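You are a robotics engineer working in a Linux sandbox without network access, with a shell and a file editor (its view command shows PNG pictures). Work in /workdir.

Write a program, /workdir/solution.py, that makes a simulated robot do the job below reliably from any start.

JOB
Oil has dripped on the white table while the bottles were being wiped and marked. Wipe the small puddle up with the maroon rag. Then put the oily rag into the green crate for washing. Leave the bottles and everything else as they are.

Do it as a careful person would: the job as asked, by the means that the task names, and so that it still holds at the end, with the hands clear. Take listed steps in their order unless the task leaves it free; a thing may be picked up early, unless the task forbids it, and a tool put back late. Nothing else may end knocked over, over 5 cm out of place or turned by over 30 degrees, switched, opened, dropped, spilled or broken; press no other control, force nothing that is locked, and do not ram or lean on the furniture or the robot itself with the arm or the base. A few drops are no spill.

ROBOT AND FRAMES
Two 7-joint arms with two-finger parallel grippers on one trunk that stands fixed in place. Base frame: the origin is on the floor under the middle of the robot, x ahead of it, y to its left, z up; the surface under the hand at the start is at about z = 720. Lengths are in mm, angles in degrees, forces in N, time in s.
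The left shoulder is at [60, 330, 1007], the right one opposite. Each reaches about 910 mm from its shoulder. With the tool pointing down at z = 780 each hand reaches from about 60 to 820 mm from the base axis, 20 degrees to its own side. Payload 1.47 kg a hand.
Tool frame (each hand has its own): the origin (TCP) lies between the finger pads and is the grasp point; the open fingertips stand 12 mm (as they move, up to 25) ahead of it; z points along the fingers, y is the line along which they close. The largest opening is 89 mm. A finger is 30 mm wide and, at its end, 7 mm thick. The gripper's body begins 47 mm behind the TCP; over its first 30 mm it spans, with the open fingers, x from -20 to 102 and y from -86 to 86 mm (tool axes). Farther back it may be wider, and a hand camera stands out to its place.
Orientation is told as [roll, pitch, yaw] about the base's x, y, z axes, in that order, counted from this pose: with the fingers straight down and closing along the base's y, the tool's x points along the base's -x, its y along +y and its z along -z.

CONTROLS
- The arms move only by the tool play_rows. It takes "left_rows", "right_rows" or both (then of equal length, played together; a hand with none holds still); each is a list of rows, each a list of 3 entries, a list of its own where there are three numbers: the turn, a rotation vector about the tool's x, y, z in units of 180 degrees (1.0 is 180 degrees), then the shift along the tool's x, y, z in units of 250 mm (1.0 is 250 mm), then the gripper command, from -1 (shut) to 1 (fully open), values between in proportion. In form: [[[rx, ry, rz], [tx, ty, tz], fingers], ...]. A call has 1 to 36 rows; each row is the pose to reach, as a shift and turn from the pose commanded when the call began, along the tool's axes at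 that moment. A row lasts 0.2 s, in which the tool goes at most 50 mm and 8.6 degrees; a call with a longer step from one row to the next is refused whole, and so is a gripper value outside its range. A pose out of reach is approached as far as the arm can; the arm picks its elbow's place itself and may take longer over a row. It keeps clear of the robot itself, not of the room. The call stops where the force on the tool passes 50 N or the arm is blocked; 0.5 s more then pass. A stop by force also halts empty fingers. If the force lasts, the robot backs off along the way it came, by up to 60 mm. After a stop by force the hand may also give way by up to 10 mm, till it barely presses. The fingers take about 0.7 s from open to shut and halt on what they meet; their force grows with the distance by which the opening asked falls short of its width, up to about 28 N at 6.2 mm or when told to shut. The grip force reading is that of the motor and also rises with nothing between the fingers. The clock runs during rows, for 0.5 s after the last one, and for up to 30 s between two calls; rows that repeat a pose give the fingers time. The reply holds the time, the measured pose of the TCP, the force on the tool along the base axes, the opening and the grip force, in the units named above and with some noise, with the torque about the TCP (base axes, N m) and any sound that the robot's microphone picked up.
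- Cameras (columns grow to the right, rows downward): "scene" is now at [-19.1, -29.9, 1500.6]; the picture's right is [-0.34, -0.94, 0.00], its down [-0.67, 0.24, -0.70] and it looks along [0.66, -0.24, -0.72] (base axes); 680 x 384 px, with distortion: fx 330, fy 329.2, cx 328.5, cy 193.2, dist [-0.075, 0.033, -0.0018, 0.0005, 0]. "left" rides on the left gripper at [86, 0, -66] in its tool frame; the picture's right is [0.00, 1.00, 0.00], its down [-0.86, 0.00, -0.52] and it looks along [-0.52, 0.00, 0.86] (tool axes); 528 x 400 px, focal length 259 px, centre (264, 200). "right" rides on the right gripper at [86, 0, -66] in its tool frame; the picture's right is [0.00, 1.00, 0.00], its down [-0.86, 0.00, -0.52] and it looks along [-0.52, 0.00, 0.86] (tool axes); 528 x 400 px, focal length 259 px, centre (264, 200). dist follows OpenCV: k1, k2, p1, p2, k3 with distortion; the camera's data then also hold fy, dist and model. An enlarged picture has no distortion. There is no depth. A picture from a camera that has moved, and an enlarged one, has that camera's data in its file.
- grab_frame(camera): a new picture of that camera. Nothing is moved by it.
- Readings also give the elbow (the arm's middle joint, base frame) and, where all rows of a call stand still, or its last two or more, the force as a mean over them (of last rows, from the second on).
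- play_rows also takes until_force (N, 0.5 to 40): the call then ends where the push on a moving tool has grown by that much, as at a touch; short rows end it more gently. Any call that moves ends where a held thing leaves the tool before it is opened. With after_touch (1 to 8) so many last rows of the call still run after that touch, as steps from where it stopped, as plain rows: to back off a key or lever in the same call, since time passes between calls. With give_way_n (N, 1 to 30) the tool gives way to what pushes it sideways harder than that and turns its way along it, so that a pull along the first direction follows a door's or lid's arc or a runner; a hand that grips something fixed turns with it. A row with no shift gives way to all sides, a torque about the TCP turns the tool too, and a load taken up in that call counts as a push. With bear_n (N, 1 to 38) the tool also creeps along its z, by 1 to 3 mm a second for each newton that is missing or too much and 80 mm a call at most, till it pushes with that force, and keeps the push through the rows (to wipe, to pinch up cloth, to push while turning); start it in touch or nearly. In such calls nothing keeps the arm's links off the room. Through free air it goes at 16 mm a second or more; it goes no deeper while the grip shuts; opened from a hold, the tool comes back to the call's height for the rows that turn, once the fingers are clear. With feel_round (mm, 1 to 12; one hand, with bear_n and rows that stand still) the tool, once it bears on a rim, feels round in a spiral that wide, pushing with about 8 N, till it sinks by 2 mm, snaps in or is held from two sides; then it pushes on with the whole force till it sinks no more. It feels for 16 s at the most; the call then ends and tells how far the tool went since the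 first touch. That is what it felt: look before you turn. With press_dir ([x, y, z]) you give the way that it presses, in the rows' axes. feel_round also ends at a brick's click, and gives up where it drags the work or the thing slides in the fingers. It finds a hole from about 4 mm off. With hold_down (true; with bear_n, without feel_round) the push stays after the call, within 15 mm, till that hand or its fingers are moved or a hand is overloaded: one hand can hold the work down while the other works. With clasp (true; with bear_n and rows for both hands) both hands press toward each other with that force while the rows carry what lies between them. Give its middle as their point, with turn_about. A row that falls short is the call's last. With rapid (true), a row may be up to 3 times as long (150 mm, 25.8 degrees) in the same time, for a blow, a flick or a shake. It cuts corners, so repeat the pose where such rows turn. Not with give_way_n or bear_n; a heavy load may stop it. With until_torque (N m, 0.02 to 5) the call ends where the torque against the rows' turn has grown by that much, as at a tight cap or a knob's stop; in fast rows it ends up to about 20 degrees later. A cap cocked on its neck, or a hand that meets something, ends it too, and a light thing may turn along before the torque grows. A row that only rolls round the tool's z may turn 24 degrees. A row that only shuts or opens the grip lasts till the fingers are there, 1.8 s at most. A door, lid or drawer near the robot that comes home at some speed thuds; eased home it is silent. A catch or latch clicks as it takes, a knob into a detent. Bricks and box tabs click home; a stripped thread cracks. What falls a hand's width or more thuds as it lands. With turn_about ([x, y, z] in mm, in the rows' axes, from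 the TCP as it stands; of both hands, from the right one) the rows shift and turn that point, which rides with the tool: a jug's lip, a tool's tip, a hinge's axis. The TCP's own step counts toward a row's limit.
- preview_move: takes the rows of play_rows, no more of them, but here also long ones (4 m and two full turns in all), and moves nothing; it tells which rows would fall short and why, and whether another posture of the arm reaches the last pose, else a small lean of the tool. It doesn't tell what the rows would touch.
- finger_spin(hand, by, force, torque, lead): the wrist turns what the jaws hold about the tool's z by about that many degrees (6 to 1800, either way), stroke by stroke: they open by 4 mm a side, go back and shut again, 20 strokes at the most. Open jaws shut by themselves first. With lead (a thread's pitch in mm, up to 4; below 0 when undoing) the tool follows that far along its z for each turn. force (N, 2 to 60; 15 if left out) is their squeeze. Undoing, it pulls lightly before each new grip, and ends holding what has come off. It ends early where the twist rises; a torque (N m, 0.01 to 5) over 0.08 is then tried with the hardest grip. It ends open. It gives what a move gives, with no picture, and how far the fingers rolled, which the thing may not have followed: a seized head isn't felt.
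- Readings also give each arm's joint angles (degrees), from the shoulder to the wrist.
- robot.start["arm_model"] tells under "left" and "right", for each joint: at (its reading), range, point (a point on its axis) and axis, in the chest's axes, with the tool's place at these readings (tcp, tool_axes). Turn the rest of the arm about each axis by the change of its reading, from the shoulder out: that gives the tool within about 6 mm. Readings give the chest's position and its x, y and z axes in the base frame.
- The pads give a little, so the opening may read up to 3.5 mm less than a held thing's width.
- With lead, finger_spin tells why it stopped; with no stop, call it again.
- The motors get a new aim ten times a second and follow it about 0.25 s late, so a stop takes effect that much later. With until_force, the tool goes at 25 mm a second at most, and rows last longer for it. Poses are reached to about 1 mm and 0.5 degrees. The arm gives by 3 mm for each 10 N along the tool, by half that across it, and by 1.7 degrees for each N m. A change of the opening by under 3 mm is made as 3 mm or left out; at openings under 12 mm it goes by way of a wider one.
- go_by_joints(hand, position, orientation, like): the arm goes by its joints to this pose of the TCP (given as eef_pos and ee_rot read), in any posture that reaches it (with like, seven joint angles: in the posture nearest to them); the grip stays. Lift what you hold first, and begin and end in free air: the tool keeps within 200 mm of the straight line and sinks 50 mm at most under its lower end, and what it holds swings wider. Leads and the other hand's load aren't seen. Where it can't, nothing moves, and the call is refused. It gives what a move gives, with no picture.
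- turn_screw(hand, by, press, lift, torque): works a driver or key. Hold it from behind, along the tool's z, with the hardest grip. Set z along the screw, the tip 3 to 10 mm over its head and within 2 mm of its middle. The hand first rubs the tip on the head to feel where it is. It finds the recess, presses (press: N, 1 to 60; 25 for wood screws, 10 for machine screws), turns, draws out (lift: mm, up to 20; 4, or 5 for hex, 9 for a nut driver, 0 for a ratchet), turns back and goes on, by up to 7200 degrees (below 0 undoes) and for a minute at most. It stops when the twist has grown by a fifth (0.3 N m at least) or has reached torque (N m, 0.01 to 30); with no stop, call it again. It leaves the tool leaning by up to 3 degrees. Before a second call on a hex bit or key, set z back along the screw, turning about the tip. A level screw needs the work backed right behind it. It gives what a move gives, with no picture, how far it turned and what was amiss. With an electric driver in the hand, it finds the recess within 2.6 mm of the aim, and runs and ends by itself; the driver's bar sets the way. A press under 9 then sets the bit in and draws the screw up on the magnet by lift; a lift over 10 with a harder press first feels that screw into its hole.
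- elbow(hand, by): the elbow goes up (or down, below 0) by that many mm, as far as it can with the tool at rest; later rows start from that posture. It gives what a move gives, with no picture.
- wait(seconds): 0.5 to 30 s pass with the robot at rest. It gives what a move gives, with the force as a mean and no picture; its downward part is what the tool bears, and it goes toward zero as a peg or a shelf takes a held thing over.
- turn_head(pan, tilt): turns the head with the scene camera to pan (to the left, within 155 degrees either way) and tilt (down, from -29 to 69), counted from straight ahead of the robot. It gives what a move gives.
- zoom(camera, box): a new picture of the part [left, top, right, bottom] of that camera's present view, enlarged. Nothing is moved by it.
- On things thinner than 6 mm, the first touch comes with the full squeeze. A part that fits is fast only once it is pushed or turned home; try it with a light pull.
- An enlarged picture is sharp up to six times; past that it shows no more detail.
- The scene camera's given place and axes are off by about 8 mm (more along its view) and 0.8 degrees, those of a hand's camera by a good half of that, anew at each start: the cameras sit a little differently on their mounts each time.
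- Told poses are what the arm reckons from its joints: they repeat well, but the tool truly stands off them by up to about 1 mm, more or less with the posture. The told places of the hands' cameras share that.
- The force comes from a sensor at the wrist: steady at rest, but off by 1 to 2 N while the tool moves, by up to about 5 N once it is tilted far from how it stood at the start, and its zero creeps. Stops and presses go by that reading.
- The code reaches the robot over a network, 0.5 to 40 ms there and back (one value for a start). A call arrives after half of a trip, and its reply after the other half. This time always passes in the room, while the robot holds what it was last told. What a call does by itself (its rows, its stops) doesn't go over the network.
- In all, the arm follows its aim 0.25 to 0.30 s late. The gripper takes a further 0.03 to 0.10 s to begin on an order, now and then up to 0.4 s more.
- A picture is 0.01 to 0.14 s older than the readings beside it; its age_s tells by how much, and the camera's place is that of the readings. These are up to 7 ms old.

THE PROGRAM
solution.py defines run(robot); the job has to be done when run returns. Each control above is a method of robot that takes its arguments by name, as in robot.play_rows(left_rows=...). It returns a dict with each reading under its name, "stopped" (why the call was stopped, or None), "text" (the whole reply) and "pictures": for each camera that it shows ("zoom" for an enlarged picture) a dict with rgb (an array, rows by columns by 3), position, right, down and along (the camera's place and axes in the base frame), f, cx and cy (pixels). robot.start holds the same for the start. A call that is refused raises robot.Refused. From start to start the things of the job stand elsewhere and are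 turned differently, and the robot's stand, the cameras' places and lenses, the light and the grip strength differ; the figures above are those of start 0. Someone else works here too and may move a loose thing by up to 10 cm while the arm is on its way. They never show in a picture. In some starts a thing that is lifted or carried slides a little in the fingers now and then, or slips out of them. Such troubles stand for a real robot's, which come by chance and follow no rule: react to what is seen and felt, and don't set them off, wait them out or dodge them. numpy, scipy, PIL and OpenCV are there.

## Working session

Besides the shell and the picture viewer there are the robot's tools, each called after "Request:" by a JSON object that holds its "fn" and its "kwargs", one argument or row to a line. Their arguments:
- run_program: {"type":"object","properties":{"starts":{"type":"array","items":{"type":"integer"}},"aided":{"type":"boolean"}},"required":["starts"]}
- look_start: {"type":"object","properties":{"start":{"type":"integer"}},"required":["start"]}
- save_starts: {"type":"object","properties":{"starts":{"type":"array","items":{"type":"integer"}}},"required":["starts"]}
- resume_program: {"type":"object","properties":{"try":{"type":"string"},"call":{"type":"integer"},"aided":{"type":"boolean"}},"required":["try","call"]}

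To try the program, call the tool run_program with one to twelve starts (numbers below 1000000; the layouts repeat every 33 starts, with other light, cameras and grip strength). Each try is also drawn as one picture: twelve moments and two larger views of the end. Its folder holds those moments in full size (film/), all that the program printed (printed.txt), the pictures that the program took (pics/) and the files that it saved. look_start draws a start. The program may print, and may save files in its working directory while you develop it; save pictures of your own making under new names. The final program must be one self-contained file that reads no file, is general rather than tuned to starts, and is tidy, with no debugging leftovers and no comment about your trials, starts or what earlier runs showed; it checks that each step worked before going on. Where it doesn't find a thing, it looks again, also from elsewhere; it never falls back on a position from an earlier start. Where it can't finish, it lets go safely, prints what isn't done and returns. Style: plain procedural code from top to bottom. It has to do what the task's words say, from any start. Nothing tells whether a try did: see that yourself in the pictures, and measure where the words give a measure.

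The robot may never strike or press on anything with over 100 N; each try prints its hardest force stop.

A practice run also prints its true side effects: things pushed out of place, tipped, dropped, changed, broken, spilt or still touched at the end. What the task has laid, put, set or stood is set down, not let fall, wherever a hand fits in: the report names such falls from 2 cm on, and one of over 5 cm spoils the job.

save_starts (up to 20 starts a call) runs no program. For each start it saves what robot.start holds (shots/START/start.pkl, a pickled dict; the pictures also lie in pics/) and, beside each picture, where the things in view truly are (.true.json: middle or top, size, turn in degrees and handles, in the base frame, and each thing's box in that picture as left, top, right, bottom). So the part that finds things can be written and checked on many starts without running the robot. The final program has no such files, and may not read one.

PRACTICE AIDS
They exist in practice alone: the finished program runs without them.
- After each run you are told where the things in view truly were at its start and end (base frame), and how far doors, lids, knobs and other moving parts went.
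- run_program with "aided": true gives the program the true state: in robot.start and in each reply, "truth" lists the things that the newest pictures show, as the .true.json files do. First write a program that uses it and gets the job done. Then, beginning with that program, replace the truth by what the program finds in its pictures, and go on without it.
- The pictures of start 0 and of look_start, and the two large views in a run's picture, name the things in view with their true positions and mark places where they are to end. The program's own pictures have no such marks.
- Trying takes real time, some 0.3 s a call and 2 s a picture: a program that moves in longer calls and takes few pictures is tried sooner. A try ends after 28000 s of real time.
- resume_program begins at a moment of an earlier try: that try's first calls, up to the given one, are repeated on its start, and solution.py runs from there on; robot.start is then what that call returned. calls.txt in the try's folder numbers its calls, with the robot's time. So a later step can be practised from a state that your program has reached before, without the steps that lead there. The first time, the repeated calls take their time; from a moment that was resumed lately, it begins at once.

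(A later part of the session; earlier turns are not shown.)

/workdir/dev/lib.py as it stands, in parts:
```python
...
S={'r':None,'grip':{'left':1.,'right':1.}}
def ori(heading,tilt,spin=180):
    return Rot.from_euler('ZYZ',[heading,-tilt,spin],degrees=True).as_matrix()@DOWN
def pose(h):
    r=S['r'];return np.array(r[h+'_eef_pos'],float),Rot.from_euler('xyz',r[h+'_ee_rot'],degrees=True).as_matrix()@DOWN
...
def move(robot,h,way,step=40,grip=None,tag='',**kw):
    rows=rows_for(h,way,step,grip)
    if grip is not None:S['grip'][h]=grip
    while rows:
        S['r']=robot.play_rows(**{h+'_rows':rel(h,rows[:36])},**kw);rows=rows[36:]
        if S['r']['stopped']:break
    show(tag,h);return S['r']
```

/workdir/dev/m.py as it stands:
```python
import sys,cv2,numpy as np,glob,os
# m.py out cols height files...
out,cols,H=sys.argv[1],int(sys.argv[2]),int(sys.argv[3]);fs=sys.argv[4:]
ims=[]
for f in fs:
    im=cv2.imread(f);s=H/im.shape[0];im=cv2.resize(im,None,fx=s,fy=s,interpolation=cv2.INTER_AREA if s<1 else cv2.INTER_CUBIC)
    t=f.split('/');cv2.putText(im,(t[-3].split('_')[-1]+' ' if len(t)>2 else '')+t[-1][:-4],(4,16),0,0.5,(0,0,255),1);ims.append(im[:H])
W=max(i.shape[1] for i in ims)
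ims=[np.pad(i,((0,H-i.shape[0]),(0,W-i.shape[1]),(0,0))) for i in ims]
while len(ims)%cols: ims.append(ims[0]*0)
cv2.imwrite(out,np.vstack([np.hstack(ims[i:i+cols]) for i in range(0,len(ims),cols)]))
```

View /workdir/out/a.png

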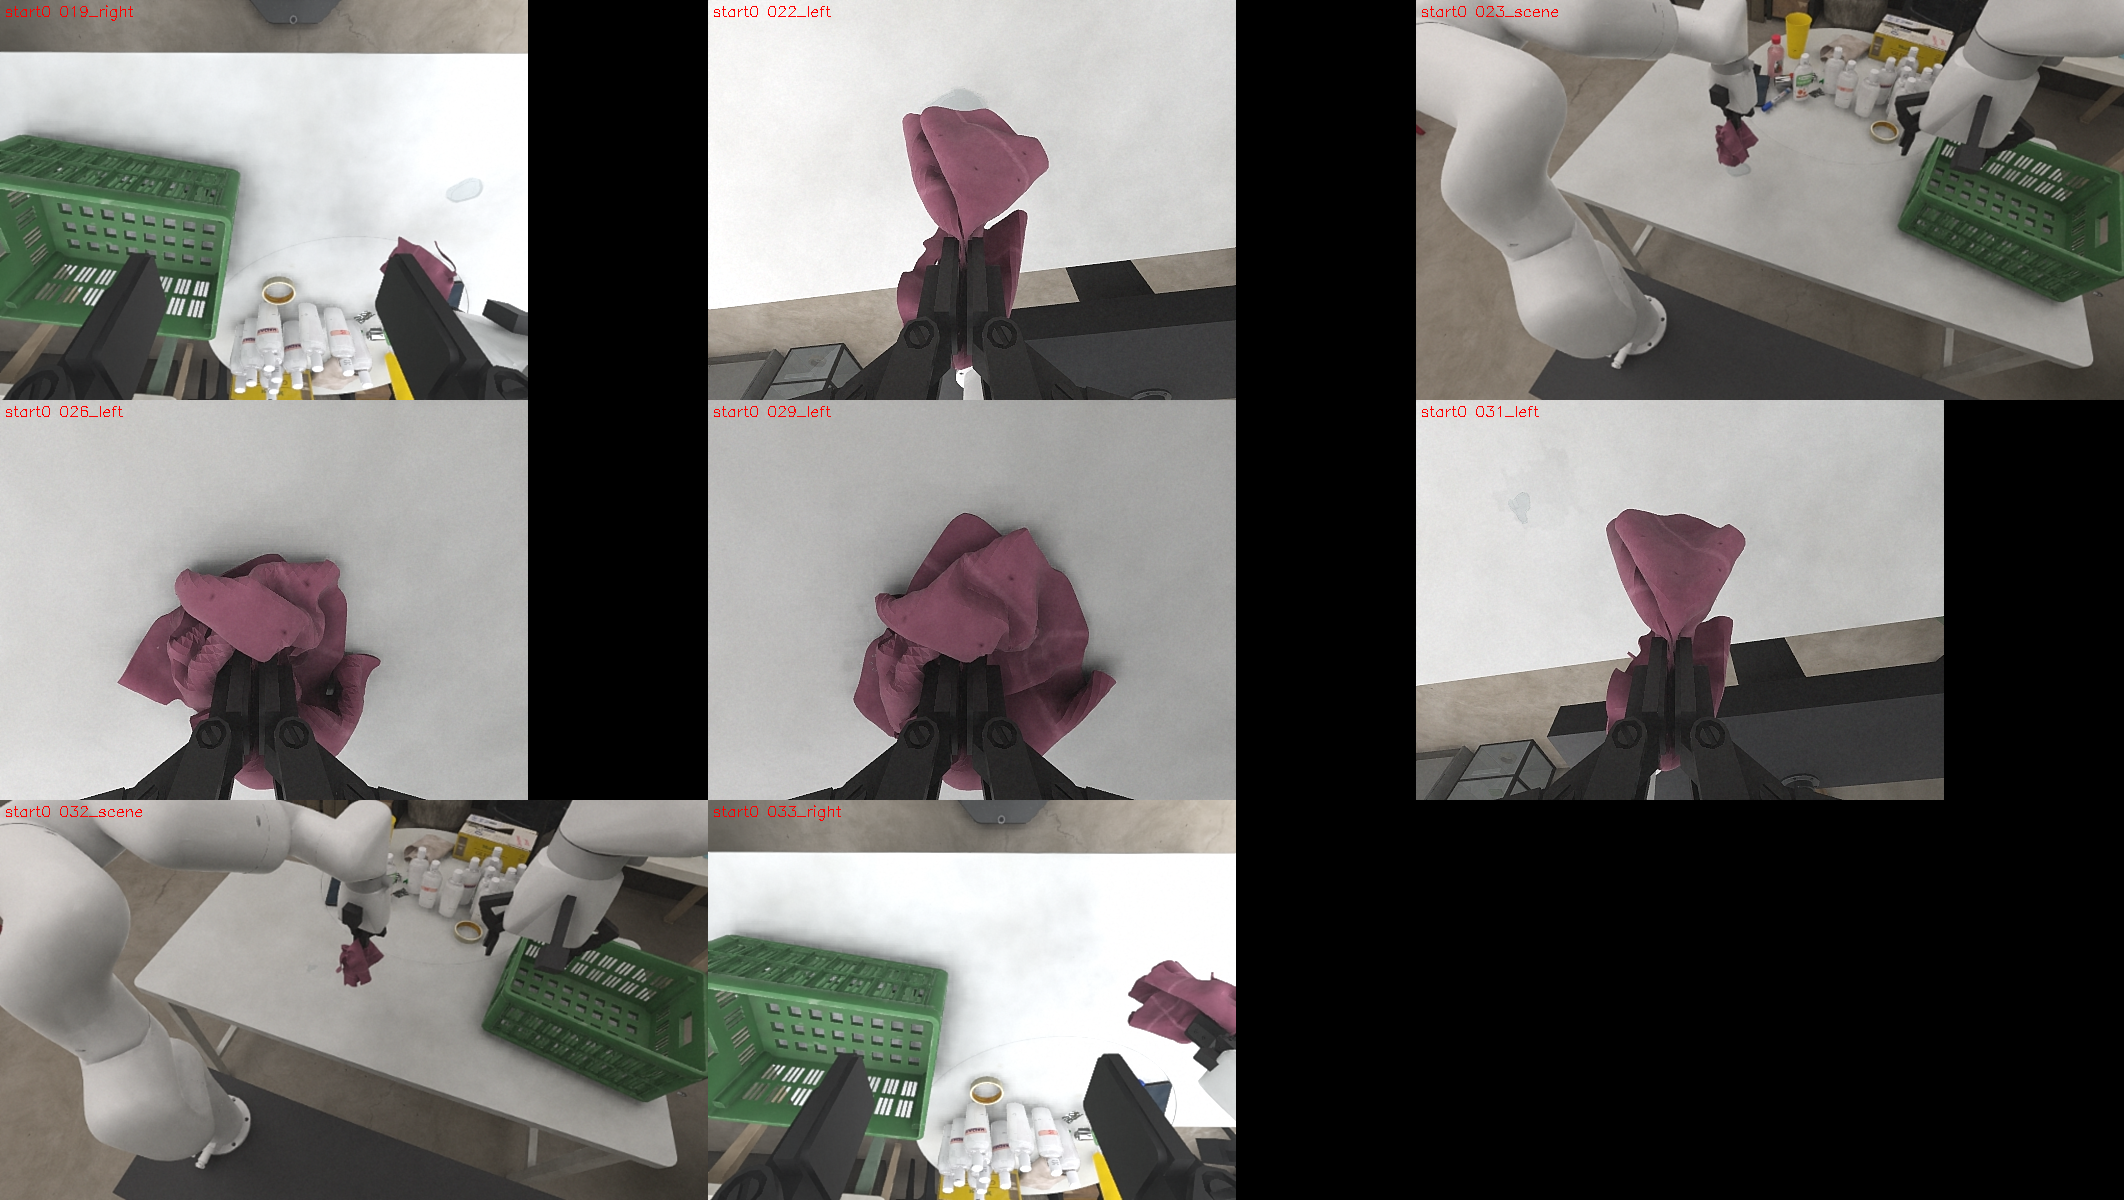

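```bash
cd /workdir; python -c "
import cv2,numpy as np
def en(f,b,s):
    im=cv2.imread(f)[b[1]:b[3],b[0]:b[2]].astype(np.float32);m=np.median(im.reshape(-1,3),0)
    a=cv2.resize(np.clip((im-m)*5+170,0,255).astype(np.uint8),(s,s),interpolation=cv2.INTER_CUBIC)
    return a
a=en('runs/004_start0/pics/031_left.png',(20,10,200,190),540)
b=en('runs/003_start0/pics/003_left.png',(130,230,260,360),540)
c=en('runs/004_start0/pics/032_scene.png',(265,125,335,195),540)
cv2.imwrite('out/a.png',np.hstack([a,b,c]))
"; cat runs/004_start0/calls.txt | tail -14; ls -la --time-style=full-iso runs/004_start0/pics | grep png; ls -la --time-style=full-iso runs/004_start0
```

```text
15 19.7 s grab_frame
16 20.9 s turn_head
17 22.6 s play_rows
18 22.6 s grab_frame
19 22.6 s grab_frame
20 24.4 s play_rows
21 26.8 s play_rows
22 26.8 s grab_frame
23 30.6 s play_rows
24 30.6 s grab_frame
25 33.6 s play_rows
26 33.6 s grab_frame
27 33.6 s grab_frame
28 33.6 s grab_frame
-rw-r--r-- 1 agent agent 266591 1970-01-01 00:00:00.000000000 +0000 019_right.png
-rw-r--r-- 1 agent agent 302418 1970-01-01 00:00:00.000000000 +0000 022_left.png
-rw-r--r-- 1 agent agent 361373 1970-01-01 00:00:00.000000000 +0000 023_scene.png
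-rw-r--r-- 1 agent agent 298576 1970-01-01 00:00:00.000000000 +0000 026_left.png
-rw-r--r-- 1 agent agent 297718 1970-01-01 00:00:00.000000000 +0000 029_left.png
-rw-r--r-- 1 agent agent 302360 1970-01-01 00:00:00.000000000 +0000 031_left.png
-rw-r--r-- 1 agent agent 357066 1970-01-01 00:00:00.000000000 +0000 032_scene.png
-rw-r--r-- 1 agent agent 268513 1970-01-01 00:00:00.000000000 +0000 033_right.png
total 1140
drwxr-xr-x 4 agent agent    4096 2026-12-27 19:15:37.922069779 +0000 .
drwxr-xr-x 4 agent agent    4096 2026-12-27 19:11:22.522060444 +0000 ..
-rw-r--r-- 1 agent agent     554 1970-01-01 00:00:00.000000000 +0000 calls.txt
drwxr-xr-x 2 agent agent    4096 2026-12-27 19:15:37.918069779 +0000 film
-rw-r--r-- 1 agent agent 1134866 1970-01-01 00:00:00.000000000 +0000 film.png
drwxr-xr-x 2 agent agent    4096 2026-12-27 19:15:03.682892819 +0000 pics
-rw-r--r-- 1 agent agent    3397 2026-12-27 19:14:59.726670095 +0000 printed.txt
-rw-r--r-- 1 agent agent    2579 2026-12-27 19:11:22.528787781 +0000 solution.py
```

View /workdir/out/a.png

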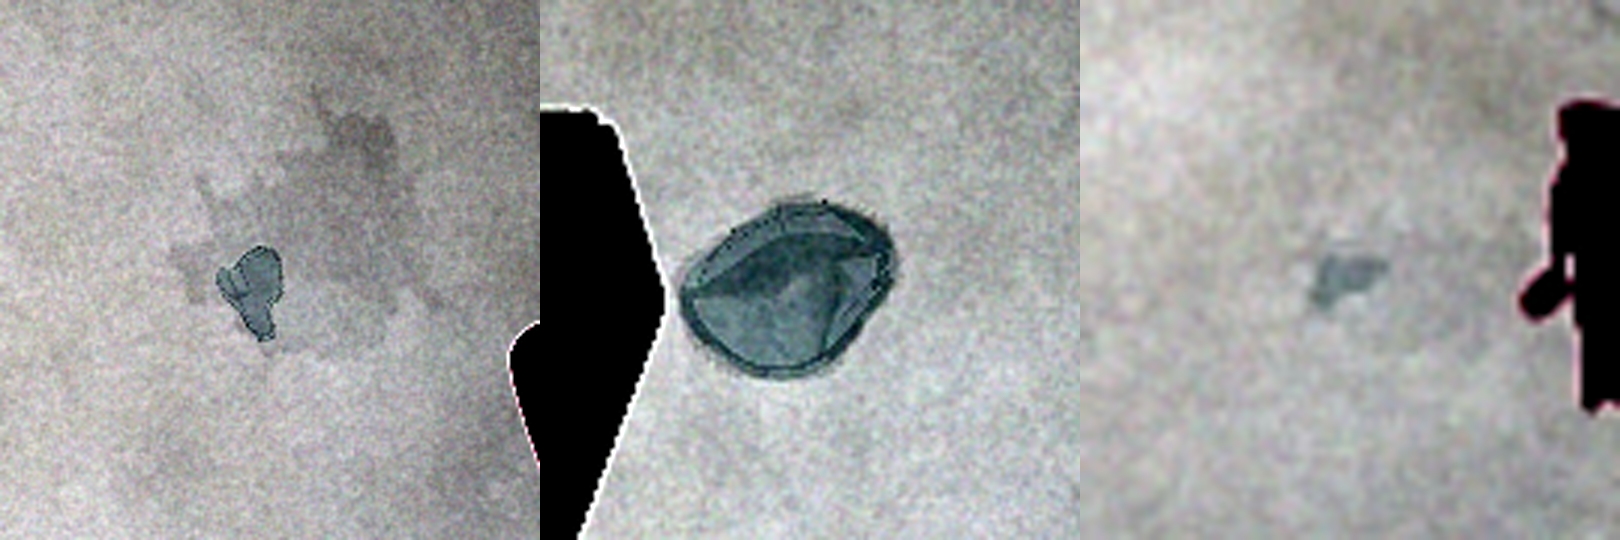

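```bash
cd /workdir; cat > dev/e3.py <<'E'
def run(robot):
    S['r']=robot.start;S['grip']['left']=-1
    P=np.array([545,290.])
    R=ori(-10,0);V=([P[0]-110,P[1],950],ori(0,30))
    move(robot,'left',[V],tag='view')
    robot.grab_frame(camera='left')
    move(robot,'left',[([P[0],P[1],900],R),([P[0],P[1],775],R)],step=30,tag='low')
    r=move(robot,'left',[([P[0],P[1],720],R)],step=10,tag='touch',until_force=4)
    z=pose('left')[0][2]
    way=[]
    for i,y in enumerate([-30,-10,10,30]):
        s=1 if i%2 else -1
        way+=[([P[0]+s*55,P[1]+y,z],R),([P[0]-s*55,P[1]+y,z],R)]
    r=move(robot,'left',way,step=20,tag='wipe',bear_n=6)
    robot.grab_frame(camera='left')
    move(robot,'left',[([P[0],P[1],900],R),V],step=30,tag='up')
    robot.grab_frame(camera='left')
    robot.grab_frame(camera='scene')
    robot.wait(seconds=10)
    robot.grab_frame(camera='left')
E
cat dev/lib.py dev/e3.py > solution.py
```

```text
(no output)
```

Request:
{"fn": "resume_program", "kwargs": {
  "try": "runs/004_start0",
  "call": 28,
  "aided": true
}}

```text
start 0: the program ran to its end; ended at 60 s after 11 calls; force stops 0; side effects: rag is still touched; picture: runs/005_start0/film.png
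truly, at the start (base frame, mm): maroon rag middle [767.0, 129.0, 731.0], its own corners [[727.0, 268.0, 721.0], [651.0, 43.0, 727.0], [826.0, 32.0, 724.0], [861.0, 180.0, 725.0]], 63% lying open; plastic crate middle [611.0, -376.0, 805.0], turned 80.0 degrees
truly, at the end (base frame, mm): maroon rag middle [450.0, 292.0, 888.0], its own corners [[412.0, 286.0, 818.0], [396.0, 272.0, 835.0], [501.0, 295.0, 843.0], [455.0, 296.0, 784.0]], 14% lying open; plastic crate middle [611.0, -376.0, 805.0], turned 80.0 degrees; blue marker cap middle [820.0, 310.0, 731.0], turned -109.0 degrees
truly, parts that move: first oil bottle press disc turns from 0 (shut) to 22 (open) degrees: 0 at the start, 0 to 0 on the way, 0 at the end; second oil bottle press disc turns from 0 (shut) to 22 (open) degrees: 0 at the start, 0 to 0 on the way, 0 at the end; fourth oil bottle press disc turns from 0 (shut) to 22 (open) degrees: 0 at the start, 0 to 0 on the way, 0 at the end; third oil bottle press disc turns from 0 (shut) to 22 (open) degrees: 0 at the start, 0 to 0 on the way, 0 at the end; phone side key slides from 0 (shut) to 1 (open) mm: -0 at the start, -0 to -0 on the way, -0 at the end
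-37.6, -22.3, 161.8, -35.8, 27.4, 32.8] elb [-57.1, 410.0, 1268.9] STOP None []
     {'name': 'maroon rag', 'centre': [450.0, 291.0, 891.0], 'corners': [[502.0, 255.0, 893.0], [479.0, 332.0, 880.0], [390.0, 312.0, 889.0], [400.0, 261.0, 839.0]], 'top_z': 955.0, 'own_corners': [[423.0, 293.0, 816.0], [400.0, 261.0, 839.0], [491.0, 300.0, 844.0], [448.0, 294.0, 787.0]], 'lies_open': 0.14}
low t 37.9 left [545.1, 291.5, 774.4] [-0.2, -0.1, 170.3] F [-0.1, -0.1, 0.3] gap 3.4 27.7 q [39.0, 25.7, -34.6, 123.8, 23.8, 37.0, -21.9] elb [208.0, 248.7, 1251.8] STOP None []
     {'name': 'maroon rag', 'centre': [545.0, 287.0, 740.0], 'corners': [[598.0, 271.0, 739.0], [607.0, 302.0, 726.0], [502.0, 328.0, 740.0], [484.0, 240.0, 721.0]], 'top_z': 788.0, 'own_corners': [[474.0, 288.0, 724.0], [480.0, 243.0, 721.0], [580.0, 280.0, 722.0], [550.0, 302.0, 721.0]], 'lies_open': 0.17}
touch t 39.8 left [546.2, 290.3, 754.2] [-0.2, 0.0, 170.3] F [-0.2, -0.1, 2.2] gap 3.4 28.0 q [37.1, 28.6, -32.1, 123.5, 26.2, 34.6, -23.4] elb [219.9, 244.3, 1243.0] STOP stopped in row 4 (left hand): the force on the tool changed by as much as was asked; the commanded pose now lies on the row's line, as far along as the tool got []
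     {'name': 'maroon rag', 'centre': [545.0, 287.0, 732.0], 'corners': [[609.0, 296.0, 722.0], [506.0, 334.0, 726.0], [480.0, 239.0, 721.0], [514.0, 230.0, 725.0]], 'top_z': 768.0, 'own_corners': [[473.0, 283.0, 726.0], [480.0, 239.0, 721.0], [581.0, 280.0, 721.0], [550.0, 302.0, 720.0]], 'lies_open': 0.17}
wipe t 46.5 left [492.3, 319.9, 751.8] [0.1, 0.7, 169.6] F [2.2, -0.3, 6.4] gap 3.4 28.0 q [32.6, 19.6, -29.3, 136.7, 21.5, 27.0, -24.9] elb [193.1, 274.9, 1268.1] STOP None []
     {'name': 'maroon rag', 'centre': [493.0, 314.0, 731.0], 'corners': [[577.0, 270.0, 721.0], [567.0, 316.0, 724.0], [430.0, 333.0, 724.0], [428.0, 267.0, 722.0]], 'top_z': 766.0, 'own_corners': [[420.0, 310.0, 726.0], [428.0, 267.0, 722.0], [577.0, 270.0, 721.0], [502.0, 332.0, 720.0]], 'lies_open': 0.22}
up t 49.4 left [434.1, 290.1, 946.9] [0.0, 29.2, 180.0] F [0.6, -0.4, -0.3] gap 3.4 28.3 q [25.4, -37.0, -21.4, 161.8, -34.0, 27.3, 31.6] elb [-56.1, 406.0, 1271.2] STOP None []
     {'name': 'maroon rag', 'centre': [451.0, 291.0, 888.0], 'corners': [[488.0, 327.0, 876.0], [398.0, 322.0, 845.0], [379.0, 295.0, 891.0], [503.0, 252.0, 897.0]], 'top_z': 952.0, 'own_corners': [[412.0, 288.0, 817.0], [396.0, 273.0, 835.0], [503.0, 291.0, 844.0], [459.0, 293.0, 784.0]], 'lies_open': 0.14}
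```

```bash
cd /workdir; cat > dev/en.py <<'E'
import cv2,numpy as np,sys
out=sys.argv[1];ims=[]
for f in sys.argv[2:]:
    im=cv2.imread(f).astype(np.float32);m=np.median(im.reshape(-1,3)[im.reshape(-1,3).min(1)>120],0)
    a=np.clip((im-m)*5+170,0,255).astype(np.uint8);a=cv2.resize(a,(528,400));cv2.putText(a,f.split('/')[-1],(4,16),0,.5,(0,0,255));ims.append(a)
while len(ims)%4 and len(ims)>4: ims.append(ims[0]*0)
cv2.imwrite(out,np.vstack([np.hstack(ims[i:i+4]) for i in range(0,len(ims),4)]))
E
python dev/en.py out/a.png $(ls runs/005_start0/pics/*left.png)
```

```text
(no output)
```

View /workdir/out/a.png

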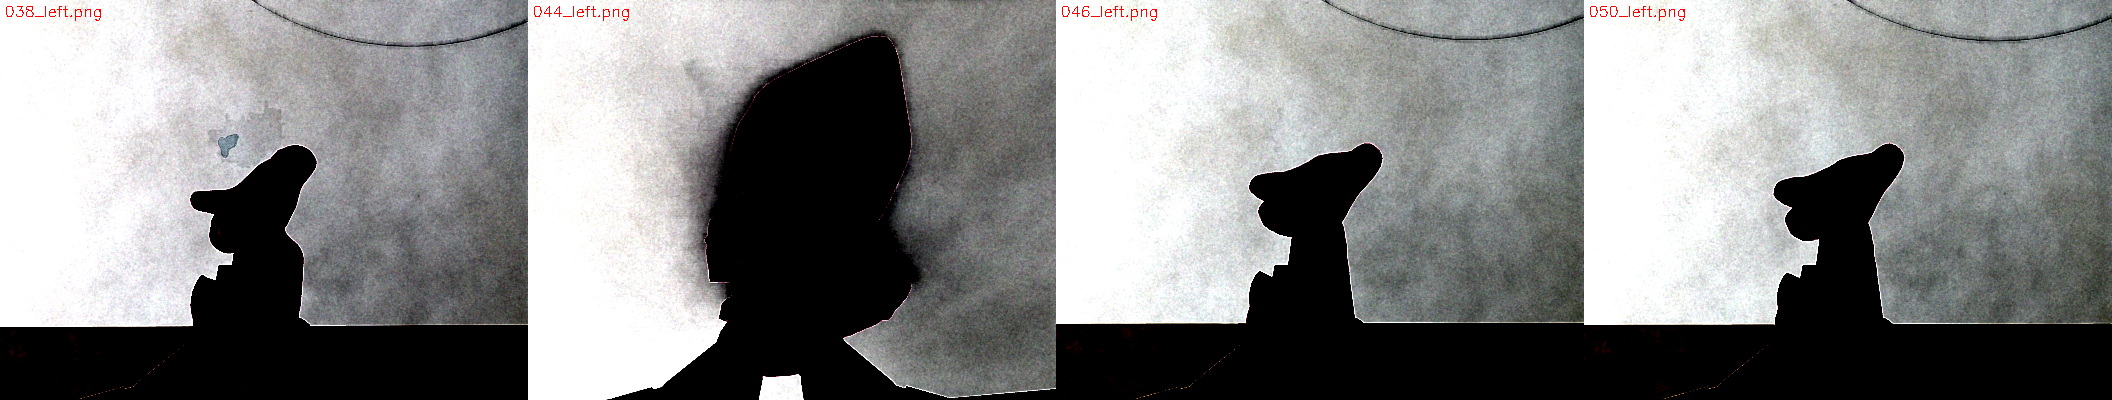

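```bash
cd /workdir; cat > dev/e4.py <<'E'
def run(robot):
    S['r']=robot.start;S['grip']['left']=-1
    P=np.array([545,290.])
    H=np.array([520,220,1140.])
    hd=np.degrees(np.arctan2(H[1]+330,H[0]-60));u=np.array([np.cos(np.radians(hd)),np.sin(np.radians(hd)),0])
    move(robot,'left',[(H,ori(hd,0))],tag='hold')
    G=H-[0,0,75]
    move(robot,'right',[([400,-150,1120],ori(hd,0,-90)),([400,-120,1100],ori(hd,30)),(G-150*u,ori(hd,90))],tag='ready')
    robot.grab_frame(camera='right')
    robot.grab_frame(camera='scene')
    r=move(robot,'right',[(G,None)],step=20,tag='in')
    print(r['text'])
    robot.grab_frame(camera='right')
    move(robot,'right',[(None,None)],grip=-1,tag='shut')
    robot.grab_frame(camera='right')
    robot.grab_frame(camera='left')
    move(robot,'left',[(None,None)],grip=0,tag='open')
    move(robot,'left',[(H+[0,0,60],None),(H+[0,120,80],None)],step=25,tag='away')
    robot.grab_frame(camera='right')
    C=np.array([611,-376.])
    move(robot,'right',[([480,60,1060],ori(hd,45)),([C[0],C[1],1060],ori(-10,0))],tag='over crate')
    robot.grab_frame(camera='right')
    robot.grab_frame(camera='scene')
    move(robot,'right',[([C[0]-35,C[1],930],None)],tag='rim')
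    robot.grab_frame(camera='right')
    move(robot,'right',[([C[0]-35,C[1],800],None)],step=25,tag='low')
    move(robot,'right',[([C[0]-35,C[1],740],None)],step=10,tag='touch',until_force=3)
    robot.grab_frame(camera='right')
    move(robot,'right',[(pose('right')[0]+[0,0,5],None)],grip=0.3,tag='open')
    move(robot,'right',[([C[0]-35,C[1],1000],None),([C[0]-100,C[1],1100],ori(-10,30))],step=25,tag='up')
    robot.grab_frame(camera='right')
E
cat dev/lib.py dev/e4.py > solution.py
```

```text
(no output)
```

Request:
{"fn": "resume_program", "kwargs": {
  "try": "runs/005_start0",
  "call": 39,
  "aided": true
}}

```text
start 0: the program ran to its end; ended at 92 s after 23 calls; force stops 0; side effects: none; picture: runs/006_start0/film.png
truly, at the start (base frame, mm): maroon rag middle [767.0, 129.0, 731.0], its own corners [[727.0, 268.0, 721.0], [651.0, 43.0, 727.0], [826.0, 32.0, 724.0], [861.0, 180.0, 725.0]], 63% lying open; plastic crate middle [611.0, -376.0, 805.0], turned 80.0 degrees
truly, at the end (base frame, mm): maroon rag middle [597.0, -388.0, 747.0], its own corners [[537.0, -374.0, 742.0], [561.0, -355.0, 733.0], [556.0, -412.0, 733.0], [514.0, -396.0, 742.0]], 21% lying open; plastic crate middle [611.0, -376.0, 805.0], turned 80.0 degrees
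truly, parts that move: first oil bottle press disc turns from 0 (shut) to 22 (open) degrees: 0 at the start, 0 to 0 on the way, 0 at the end; third oil bottle press disc turns from 0 (shut) to 22 (open) degrees: 0 at the start, 0 to 0 on the way, 0 at the end
one []
     {'name': 'maroon rag', 'centre': [590.0, -373.0, 858.0], 'corners': [[639.0, -345.0, 919.0], [534.0, -357.0, 809.0], [533.0, -384.0, 774.0], [620.0, -400.0, 868.0]], 'top_z': 956.0, 'own_corners': [[546.0, -360.0, 910.0], [557.0, -378.0, 956.0], [554.0, -376.0, 763.0], [536.0, -359.0, 773.0]], 'lies_open': 0.1}
low t 84.2 right [576.3, -375.9, 799.5] [-3.7, 8.1, -179.4] F [0.3, 0.1, 0.1] gap 3.0 28.1 q [140.3, -55.4, -122.4, 86.9, 129.9, -56.9, -152.8] elb [285.9, -460.1, 1150.2] STOP None []
     {'name': 'maroon rag', 'centre': [596.0, -378.0, 761.0], 'corners': [[632.0, -416.0, 767.0], [632.0, -333.0, 791.0], [517.0, -374.0, 740.0], [557.0, -413.0, 742.0]], 'top_z': 828.0, 'own_corners': [[546.0, -359.0, 781.0], [558.0, -378.0, 826.0], [554.0, -396.0, 734.0], [517.0, -374.0, 740.0]], 'lies_open': 0.16}
touch t 86.6 right [576.2, -376.3, 763.1] [-3.7, 8.0, -179.4] F [0.0, -0.1, 2.1] gap 3.0 28.1 q [141.5, -58.0, -125.2, 87.9, 127.6, -53.2, -151.3] elb [294.0, -460.8, 1137.0] STOP stopped in row 5 (right hand): the force on the tool changed by as much as was asked; the commanded pose now lies on the row's line, as far along as the tool got []
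     {'name': 'maroon rag', 'centre': [594.0, -375.0, 748.0], 'corners': [[651.0, -363.0, 754.0], [641.0, -338.0, 764.0], [517.0, -373.0, 740.0], [557.0, -411.0, 741.0]], 'top_z': 792.0, 'own_corners': [[542.0, -366.0, 750.0], [557.0, -382.0, 789.0], [555.0, -397.0, 733.0], [517.0, -373.0, 740.0]], 'lies_open': 0.15}
open t 88.0 right [576.1, -375.7, 768.0] [-3.7, 8.0, -179.3] F [0.1, 0.3, 0.0] gap 58.5 0.0 q [141.3, -57.7, -124.6, 87.9, 127.7, -53.8, -151.4] elb [293.1, -460.9, 1137.9] STOP None []
     {'name': 'maroon rag', 'centre': [596.0, -389.0, 748.0], 'corners': [[662.0, -371.0, 759.0], [576.0, -334.0, 733.0], [513.0, -397.0, 737.0], [622.0, -436.0, 761.0]], 'top_z': 794.0, 'own_corners': [[537.0, -373.0, 742.0], [552.0, -349.0, 775.0], [556.0, -412.0, 733.0], [514.0, -396.0, 742.0]], 'lies_open': 0.21}
up t 91.5 right [510.5, -375.9, 1099.5] [-0.1, 30.1, 169.6] F [0.2, 0.3, 0.3] gap 58.5 0.0 q [94.5, -21.2, -75.1, 98.1, 142.3, -62.5, -143.8] elb [118.0, -418.9, 1285.2] STOP None []
     {'name': 'maroon rag', 'centre': [597.0, -388.0, 747.0], 'corners': [[663.0, -365.0, 753.0], [571.0, -334.0, 733.0], [513.0, -397.0, 737.0], [623.0, -436.0, 761.0]], 'top_z': 772.0, 'own_corners': [[537.0, -374.0, 742.0], [561.0, -355.0, 733.0], [556.0, -412.0, 733.0], [514.0, -396.0, 742.0]], 'lies_open': 0.21}
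```

```bash
cd /workdir; R=runs/006_start0; grep -v '^ *{' $R/printed.txt | grep ' t ' | cut -c1-330;  python dev/m.py out/a.png 4 300 $(ls $R/pics/*.png | tail -n +2)
```

```text
hold t 62.3 left [519.9, 220.1, 1139.7] [-0.1, 0.1, -129.7] F [-0.1, -0.4, -0.4] gap 3.4 27.6 q [27.4, 0.9, -14.0, 87.5, 0.0, 91.7, 63.7] elb [115.0, 316.1, 1299.2] STOP None []
ready t 68.4 right [424.2, 104.9, 1064.8] [-24.1, 90.0, -154.1] F [-0.3, 0.4, -0.4] gap 88.9 0.1 q [171.8, -30.3, -112.5, 144.0, 5.8, -69.5, -29.9] elb [230.1, -306.0, 1249.9] STOP None []
in t 70.2 right [488.4, 182.1, 1065.8] [-136.2, 90.0, 94.1] F [-0.2, 0.4, -0.2] gap 88.9 0.0 q [175.4, -73.7, -91.1, 120.2, 9.4, -64.8, -80.0] elb [345.2, -300.1, 1087.9] STOP None []
shut t 72.8 right [488.8, 182.0, 1065.0] [5.2, 90.0, -126.3] F [-0.3, 0.5, -0.5] gap 3.0 28.1 q [175.4, -73.6, -91.3, 120.3, 9.3, -64.8, -79.8] elb [345.1, -300.1, 1089.0] STOP None []
open t 74.0 left [520.0, 220.0, 1139.9] [-0.1, 0.2, -129.7] F [0.2, -0.1, 0.1] gap 44.5 0.0 q [27.4, 0.8, -14.0, 87.5, 0.0, 91.7, 63.6] elb [115.0, 316.1, 1299.2] STOP None []
away t 76.1 left [520.2, 340.5, 1219.2] [-0.1, 0.1, -129.7] F [0.0, -0.3, -0.3] gap 44.5 0.1 q [17.1, 5.3, -20.3, 68.4, 1.8, 106.6, 47.6] elb [137.9, 325.1, 1294.0] STOP None []
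over crate t 80.9 right [588.3, -295.4, 1060.9] [-3.9, 8.2, -179.4] F [0.3, 0.3, 0.1] gap 3.0 27.9 q [174.1, -47.9, -148.4, 32.6, 158.8, -94.2, -169.6] elb [309.0, -327.9, 1169.9] STOP None []
rim t 82.4 right [575.5, -377.3, 929.5] [-3.7, 8.0, -179.4] F [0.1, 0.2, -0.1] gap 3.0 27.8 q [141.1, -46.6, -119.9, 75.9, 141.0, -70.6, -161.3] elb [268.1, -439.9, 1189.0] STOP None []
low t 84.2 right [576.3, -375.9, 799.5] [-3.7, 8.1, -179.4] F [0.3, 0.1, 0.1] gap 3.0 28.1 q [140.3, -55.4, -122.4, 86.9, 129.9, -56.9, -152.8] elb [285.9, -460.1, 1150.2] STOP None []
touch t 86.6 right [576.2, -376.3, 763.1] [-3.7, 8.0, -179.4] F [0.0, -0.1, 2.1] gap 3.0 28.1 q [141.5, -58.0, -125.2, 87.9, 127.6, -53.2, -151.3] elb [294.0, -460.8, 1137.0] STOP stopped in row 5 (right hand): the force on the tool changed by as much as was asked; the commanded pose now lies on the row's line, as far along as t
open t 88.0 right [576.1, -375.7, 768.0] [-3.7, 8.0, -179.3] F [0.1, 0.3, 0.0] gap 58.5 0.0 q [141.3, -57.7, -124.6, 87.9, 127.7, -53.8, -151.4] elb [293.1, -460.9, 1137.9] STOP None []
up t 91.5 right [510.5, -375.9, 1099.5] [-0.1, 30.1, 169.6] F [0.2, 0.3, 0.3] gap 58.5 0.0 q [94.5, -21.2, -75.1, 98.1, 142.3, -62.5, -143.8] elb [118.0, -418.9, 1285.2] STOP None []
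```

View /workdir/out/a.png

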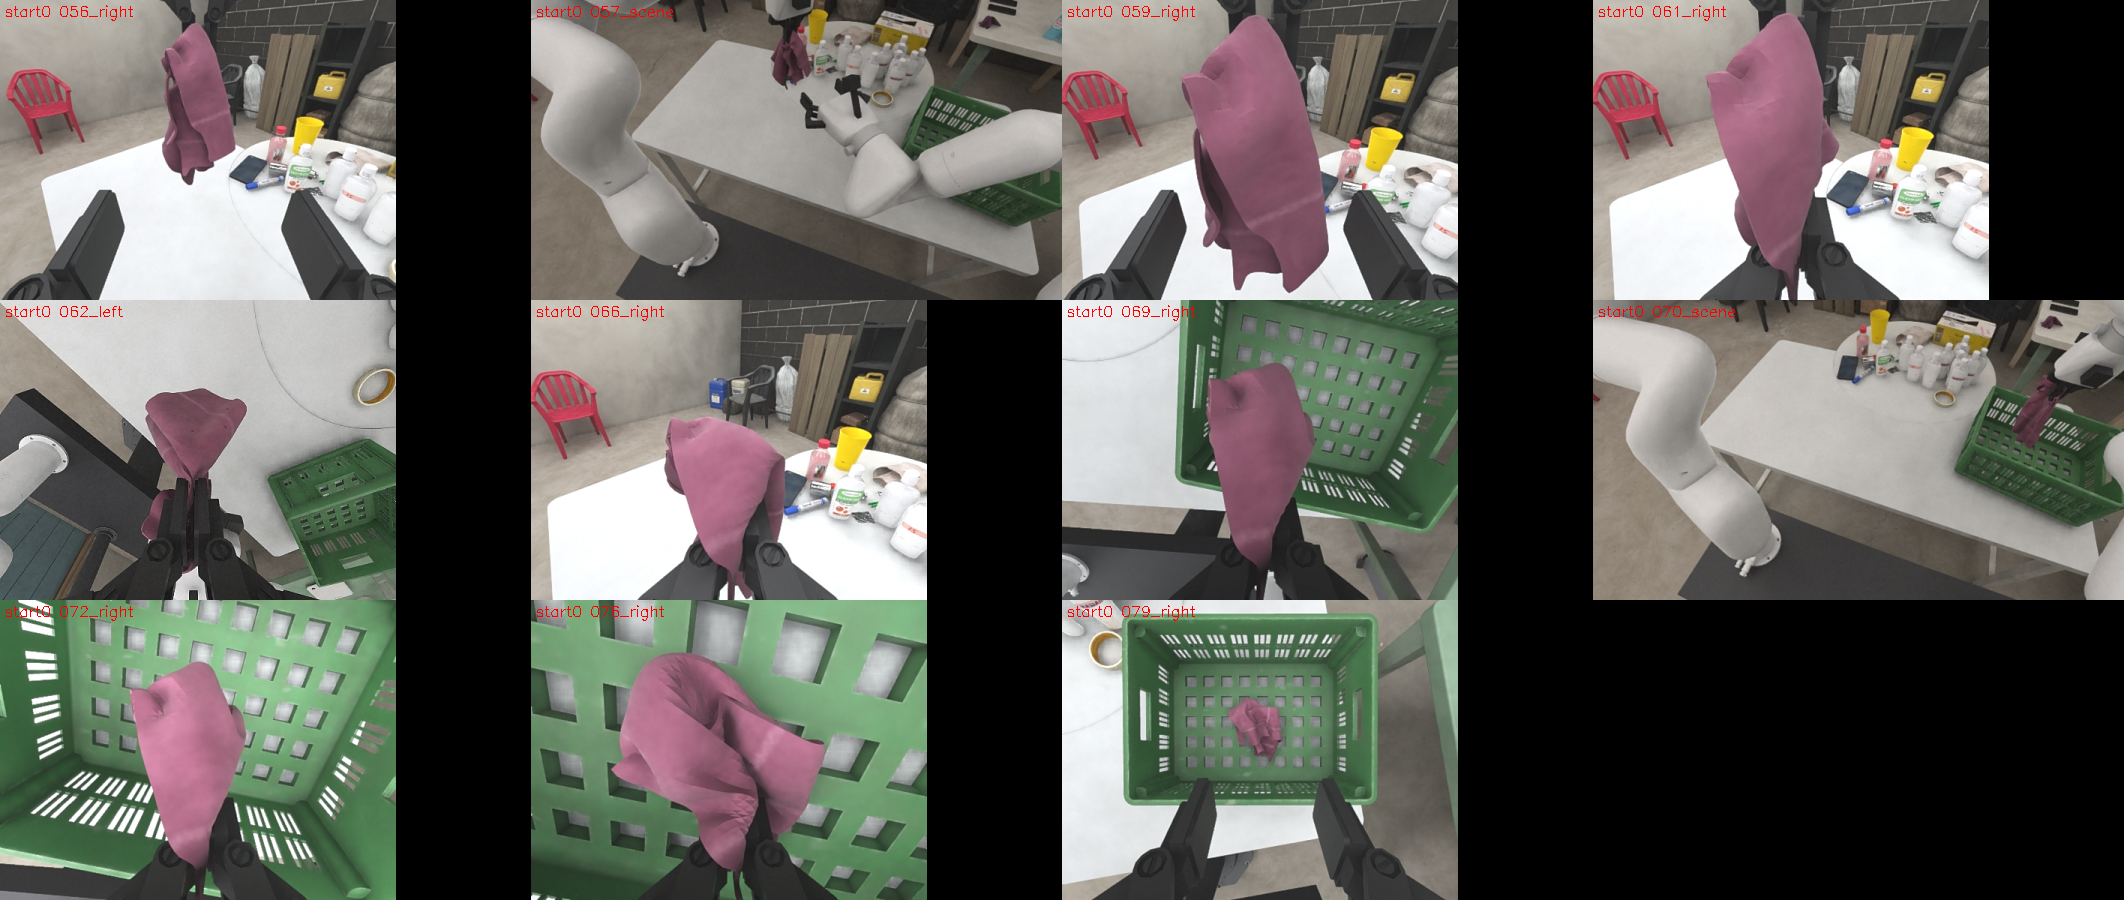

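```bash
cd /workdir; cat > dev/col.py <<'E'
import pickle,json,numpy as np,cv2
ims=[]
for s in (0,3,4,11,20,27):
    d=pickle.load(open(f'shots/{s}/start.pkl','rb'))
    row=[]
    for c in('scene','right'):
        f=cv2.GaussianBlur(d['pictures'][c]['rgb'].astype(np.float32),(0,0),0.8)+6
        r,g,b=f[...,0],f[...,1],f[...,2]
        gr=g/np.maximum(r,b)
        o=np.zeros(f.shape,np.uint8)+(f.mean(2,keepdims=True)*0.5).astype(np.uint8)
        o[gr>1.2]=(255,0,0);o[gr>1.3]=(255,255,0);o[gr>1.4]=(0,255,0)
        rag=(r>1.35*g)&(b>1.05*g)&(r>1.15*b)&(r>45)
        o[rag]=(255,0,255)
        row.append(cv2.resize(o,None,fx=300/o.shape[0],fy=300/o.shape[0])[:300])
    ims.append(np.hstack(row))
cv2.imwrite('out/a.png',np.vstack([np.hstack(ims[i:i+2]) for i in (0,2,4)]))
E
python dev/col.py
```

```text
(no output)
```

View /workdir/out/a.png

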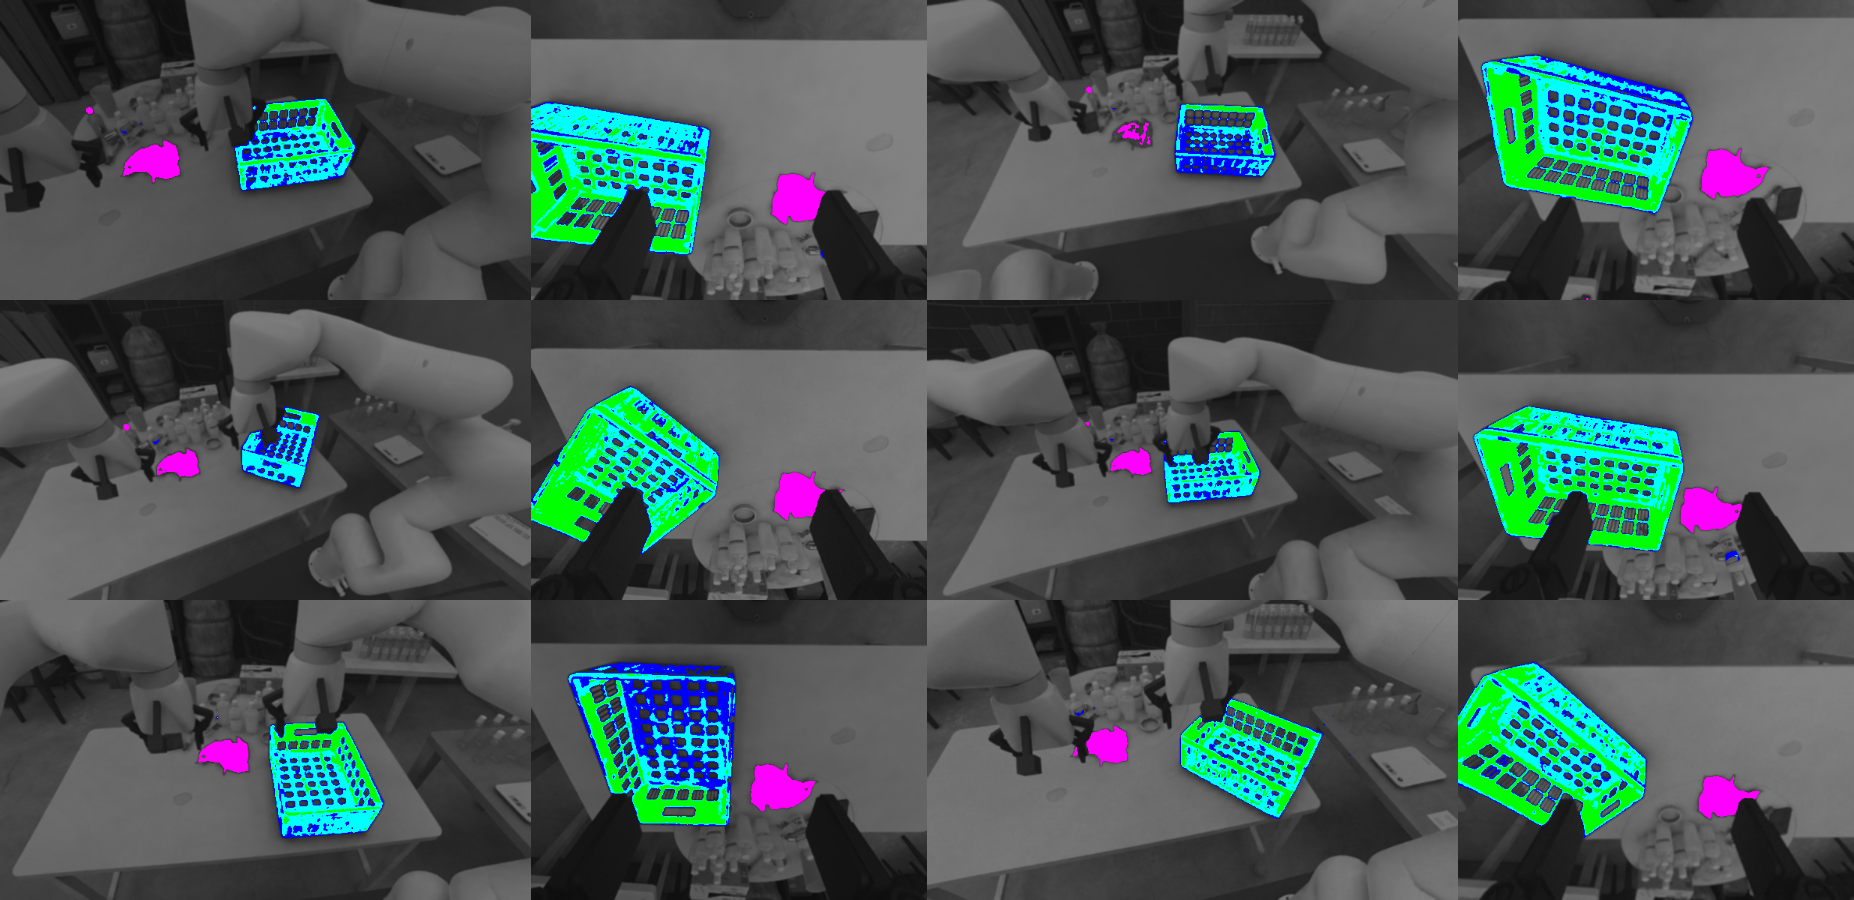

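Request:
{"fn": "save_starts", "kwargs": {
  "starts": [133,134,135,136,137,138,139,140,141,142,143,144,145,146,147,148,149,150,151,152]
}}

```text
shots/133: start.pkl, pics/000_scene.true.json, pics/000_right.true.json, pics/000_left.true.json
shots/134: start.pkl, pics/000_scene.true.json, pics/000_right.true.json, pics/000_left.true.json
shots/135: start.pkl, pics/000_scene.true.json, pics/000_right.true.json, pics/000_left.true.json
shots/136: start.pkl, pics/000_scene.true.json, pics/000_right.true.json, pics/000_left.true.json
shots/137: start.pkl, pics/000_scene.true.json, pics/000_right.true.json, pics/000_left.true.json
shots/138: start.pkl, pics/000_scene.true.json, pics/000_right.true.json, pics/000_left.true.json
shots/139: start.pkl, pics/000_scene.true.json, pics/000_right.true.json, pics/000_left.true.json
shots/140: start.pkl, pics/000_scene.true.json, pics/000_right.true.json, pics/000_left.true.json
shots/141: start.pkl, pics/000_scene.true.json, pics/000_right.true.json, pics/000_left.true.json
shots/142: start.pkl, pics/000_scene.true.json, pics/000_right.true.json, pics/000_left.true.json
shots/143: start.pkl, pics/000_scene.true.json, pics/000_right.true.json, pics/000_left.true.json
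shots/144: start.pkl, pics/000_scene.true.json, pics/000_right.true.json, pics/000_left.true.json
shots/145: start.pkl, pics/000_scene.true.json, pics/000_right.true.json, pics/000_left.true.json
shots/146: start.pkl, pics/000_scene.true.json, pics/000_right.true.json, pics/000_left.true.json
shots/147: start.pkl, pics/000_scene.true.json, pics/000_right.true.json, pics/000_left.true.json
shots/148: start.pkl, pics/000_scene.true.json, pics/000_right.true.json, pics/000_left.true.json
shots/149: start.pkl, pics/000_scene.true.json, pics/000_right.true.json, pics/000_left.true.json
shots/150: start.pkl, pics/000_scene.true.json, pics/000_right.true.json, pics/000_left.true.json
shots/151: start.pkl, pics/000_scene.true.json, pics/000_right.true.json, pics/000_left.true.json
shots/152: start.pkl, pics/000_scene.true.json, pics/000_right.true.json, pics/000_left.true.json
```

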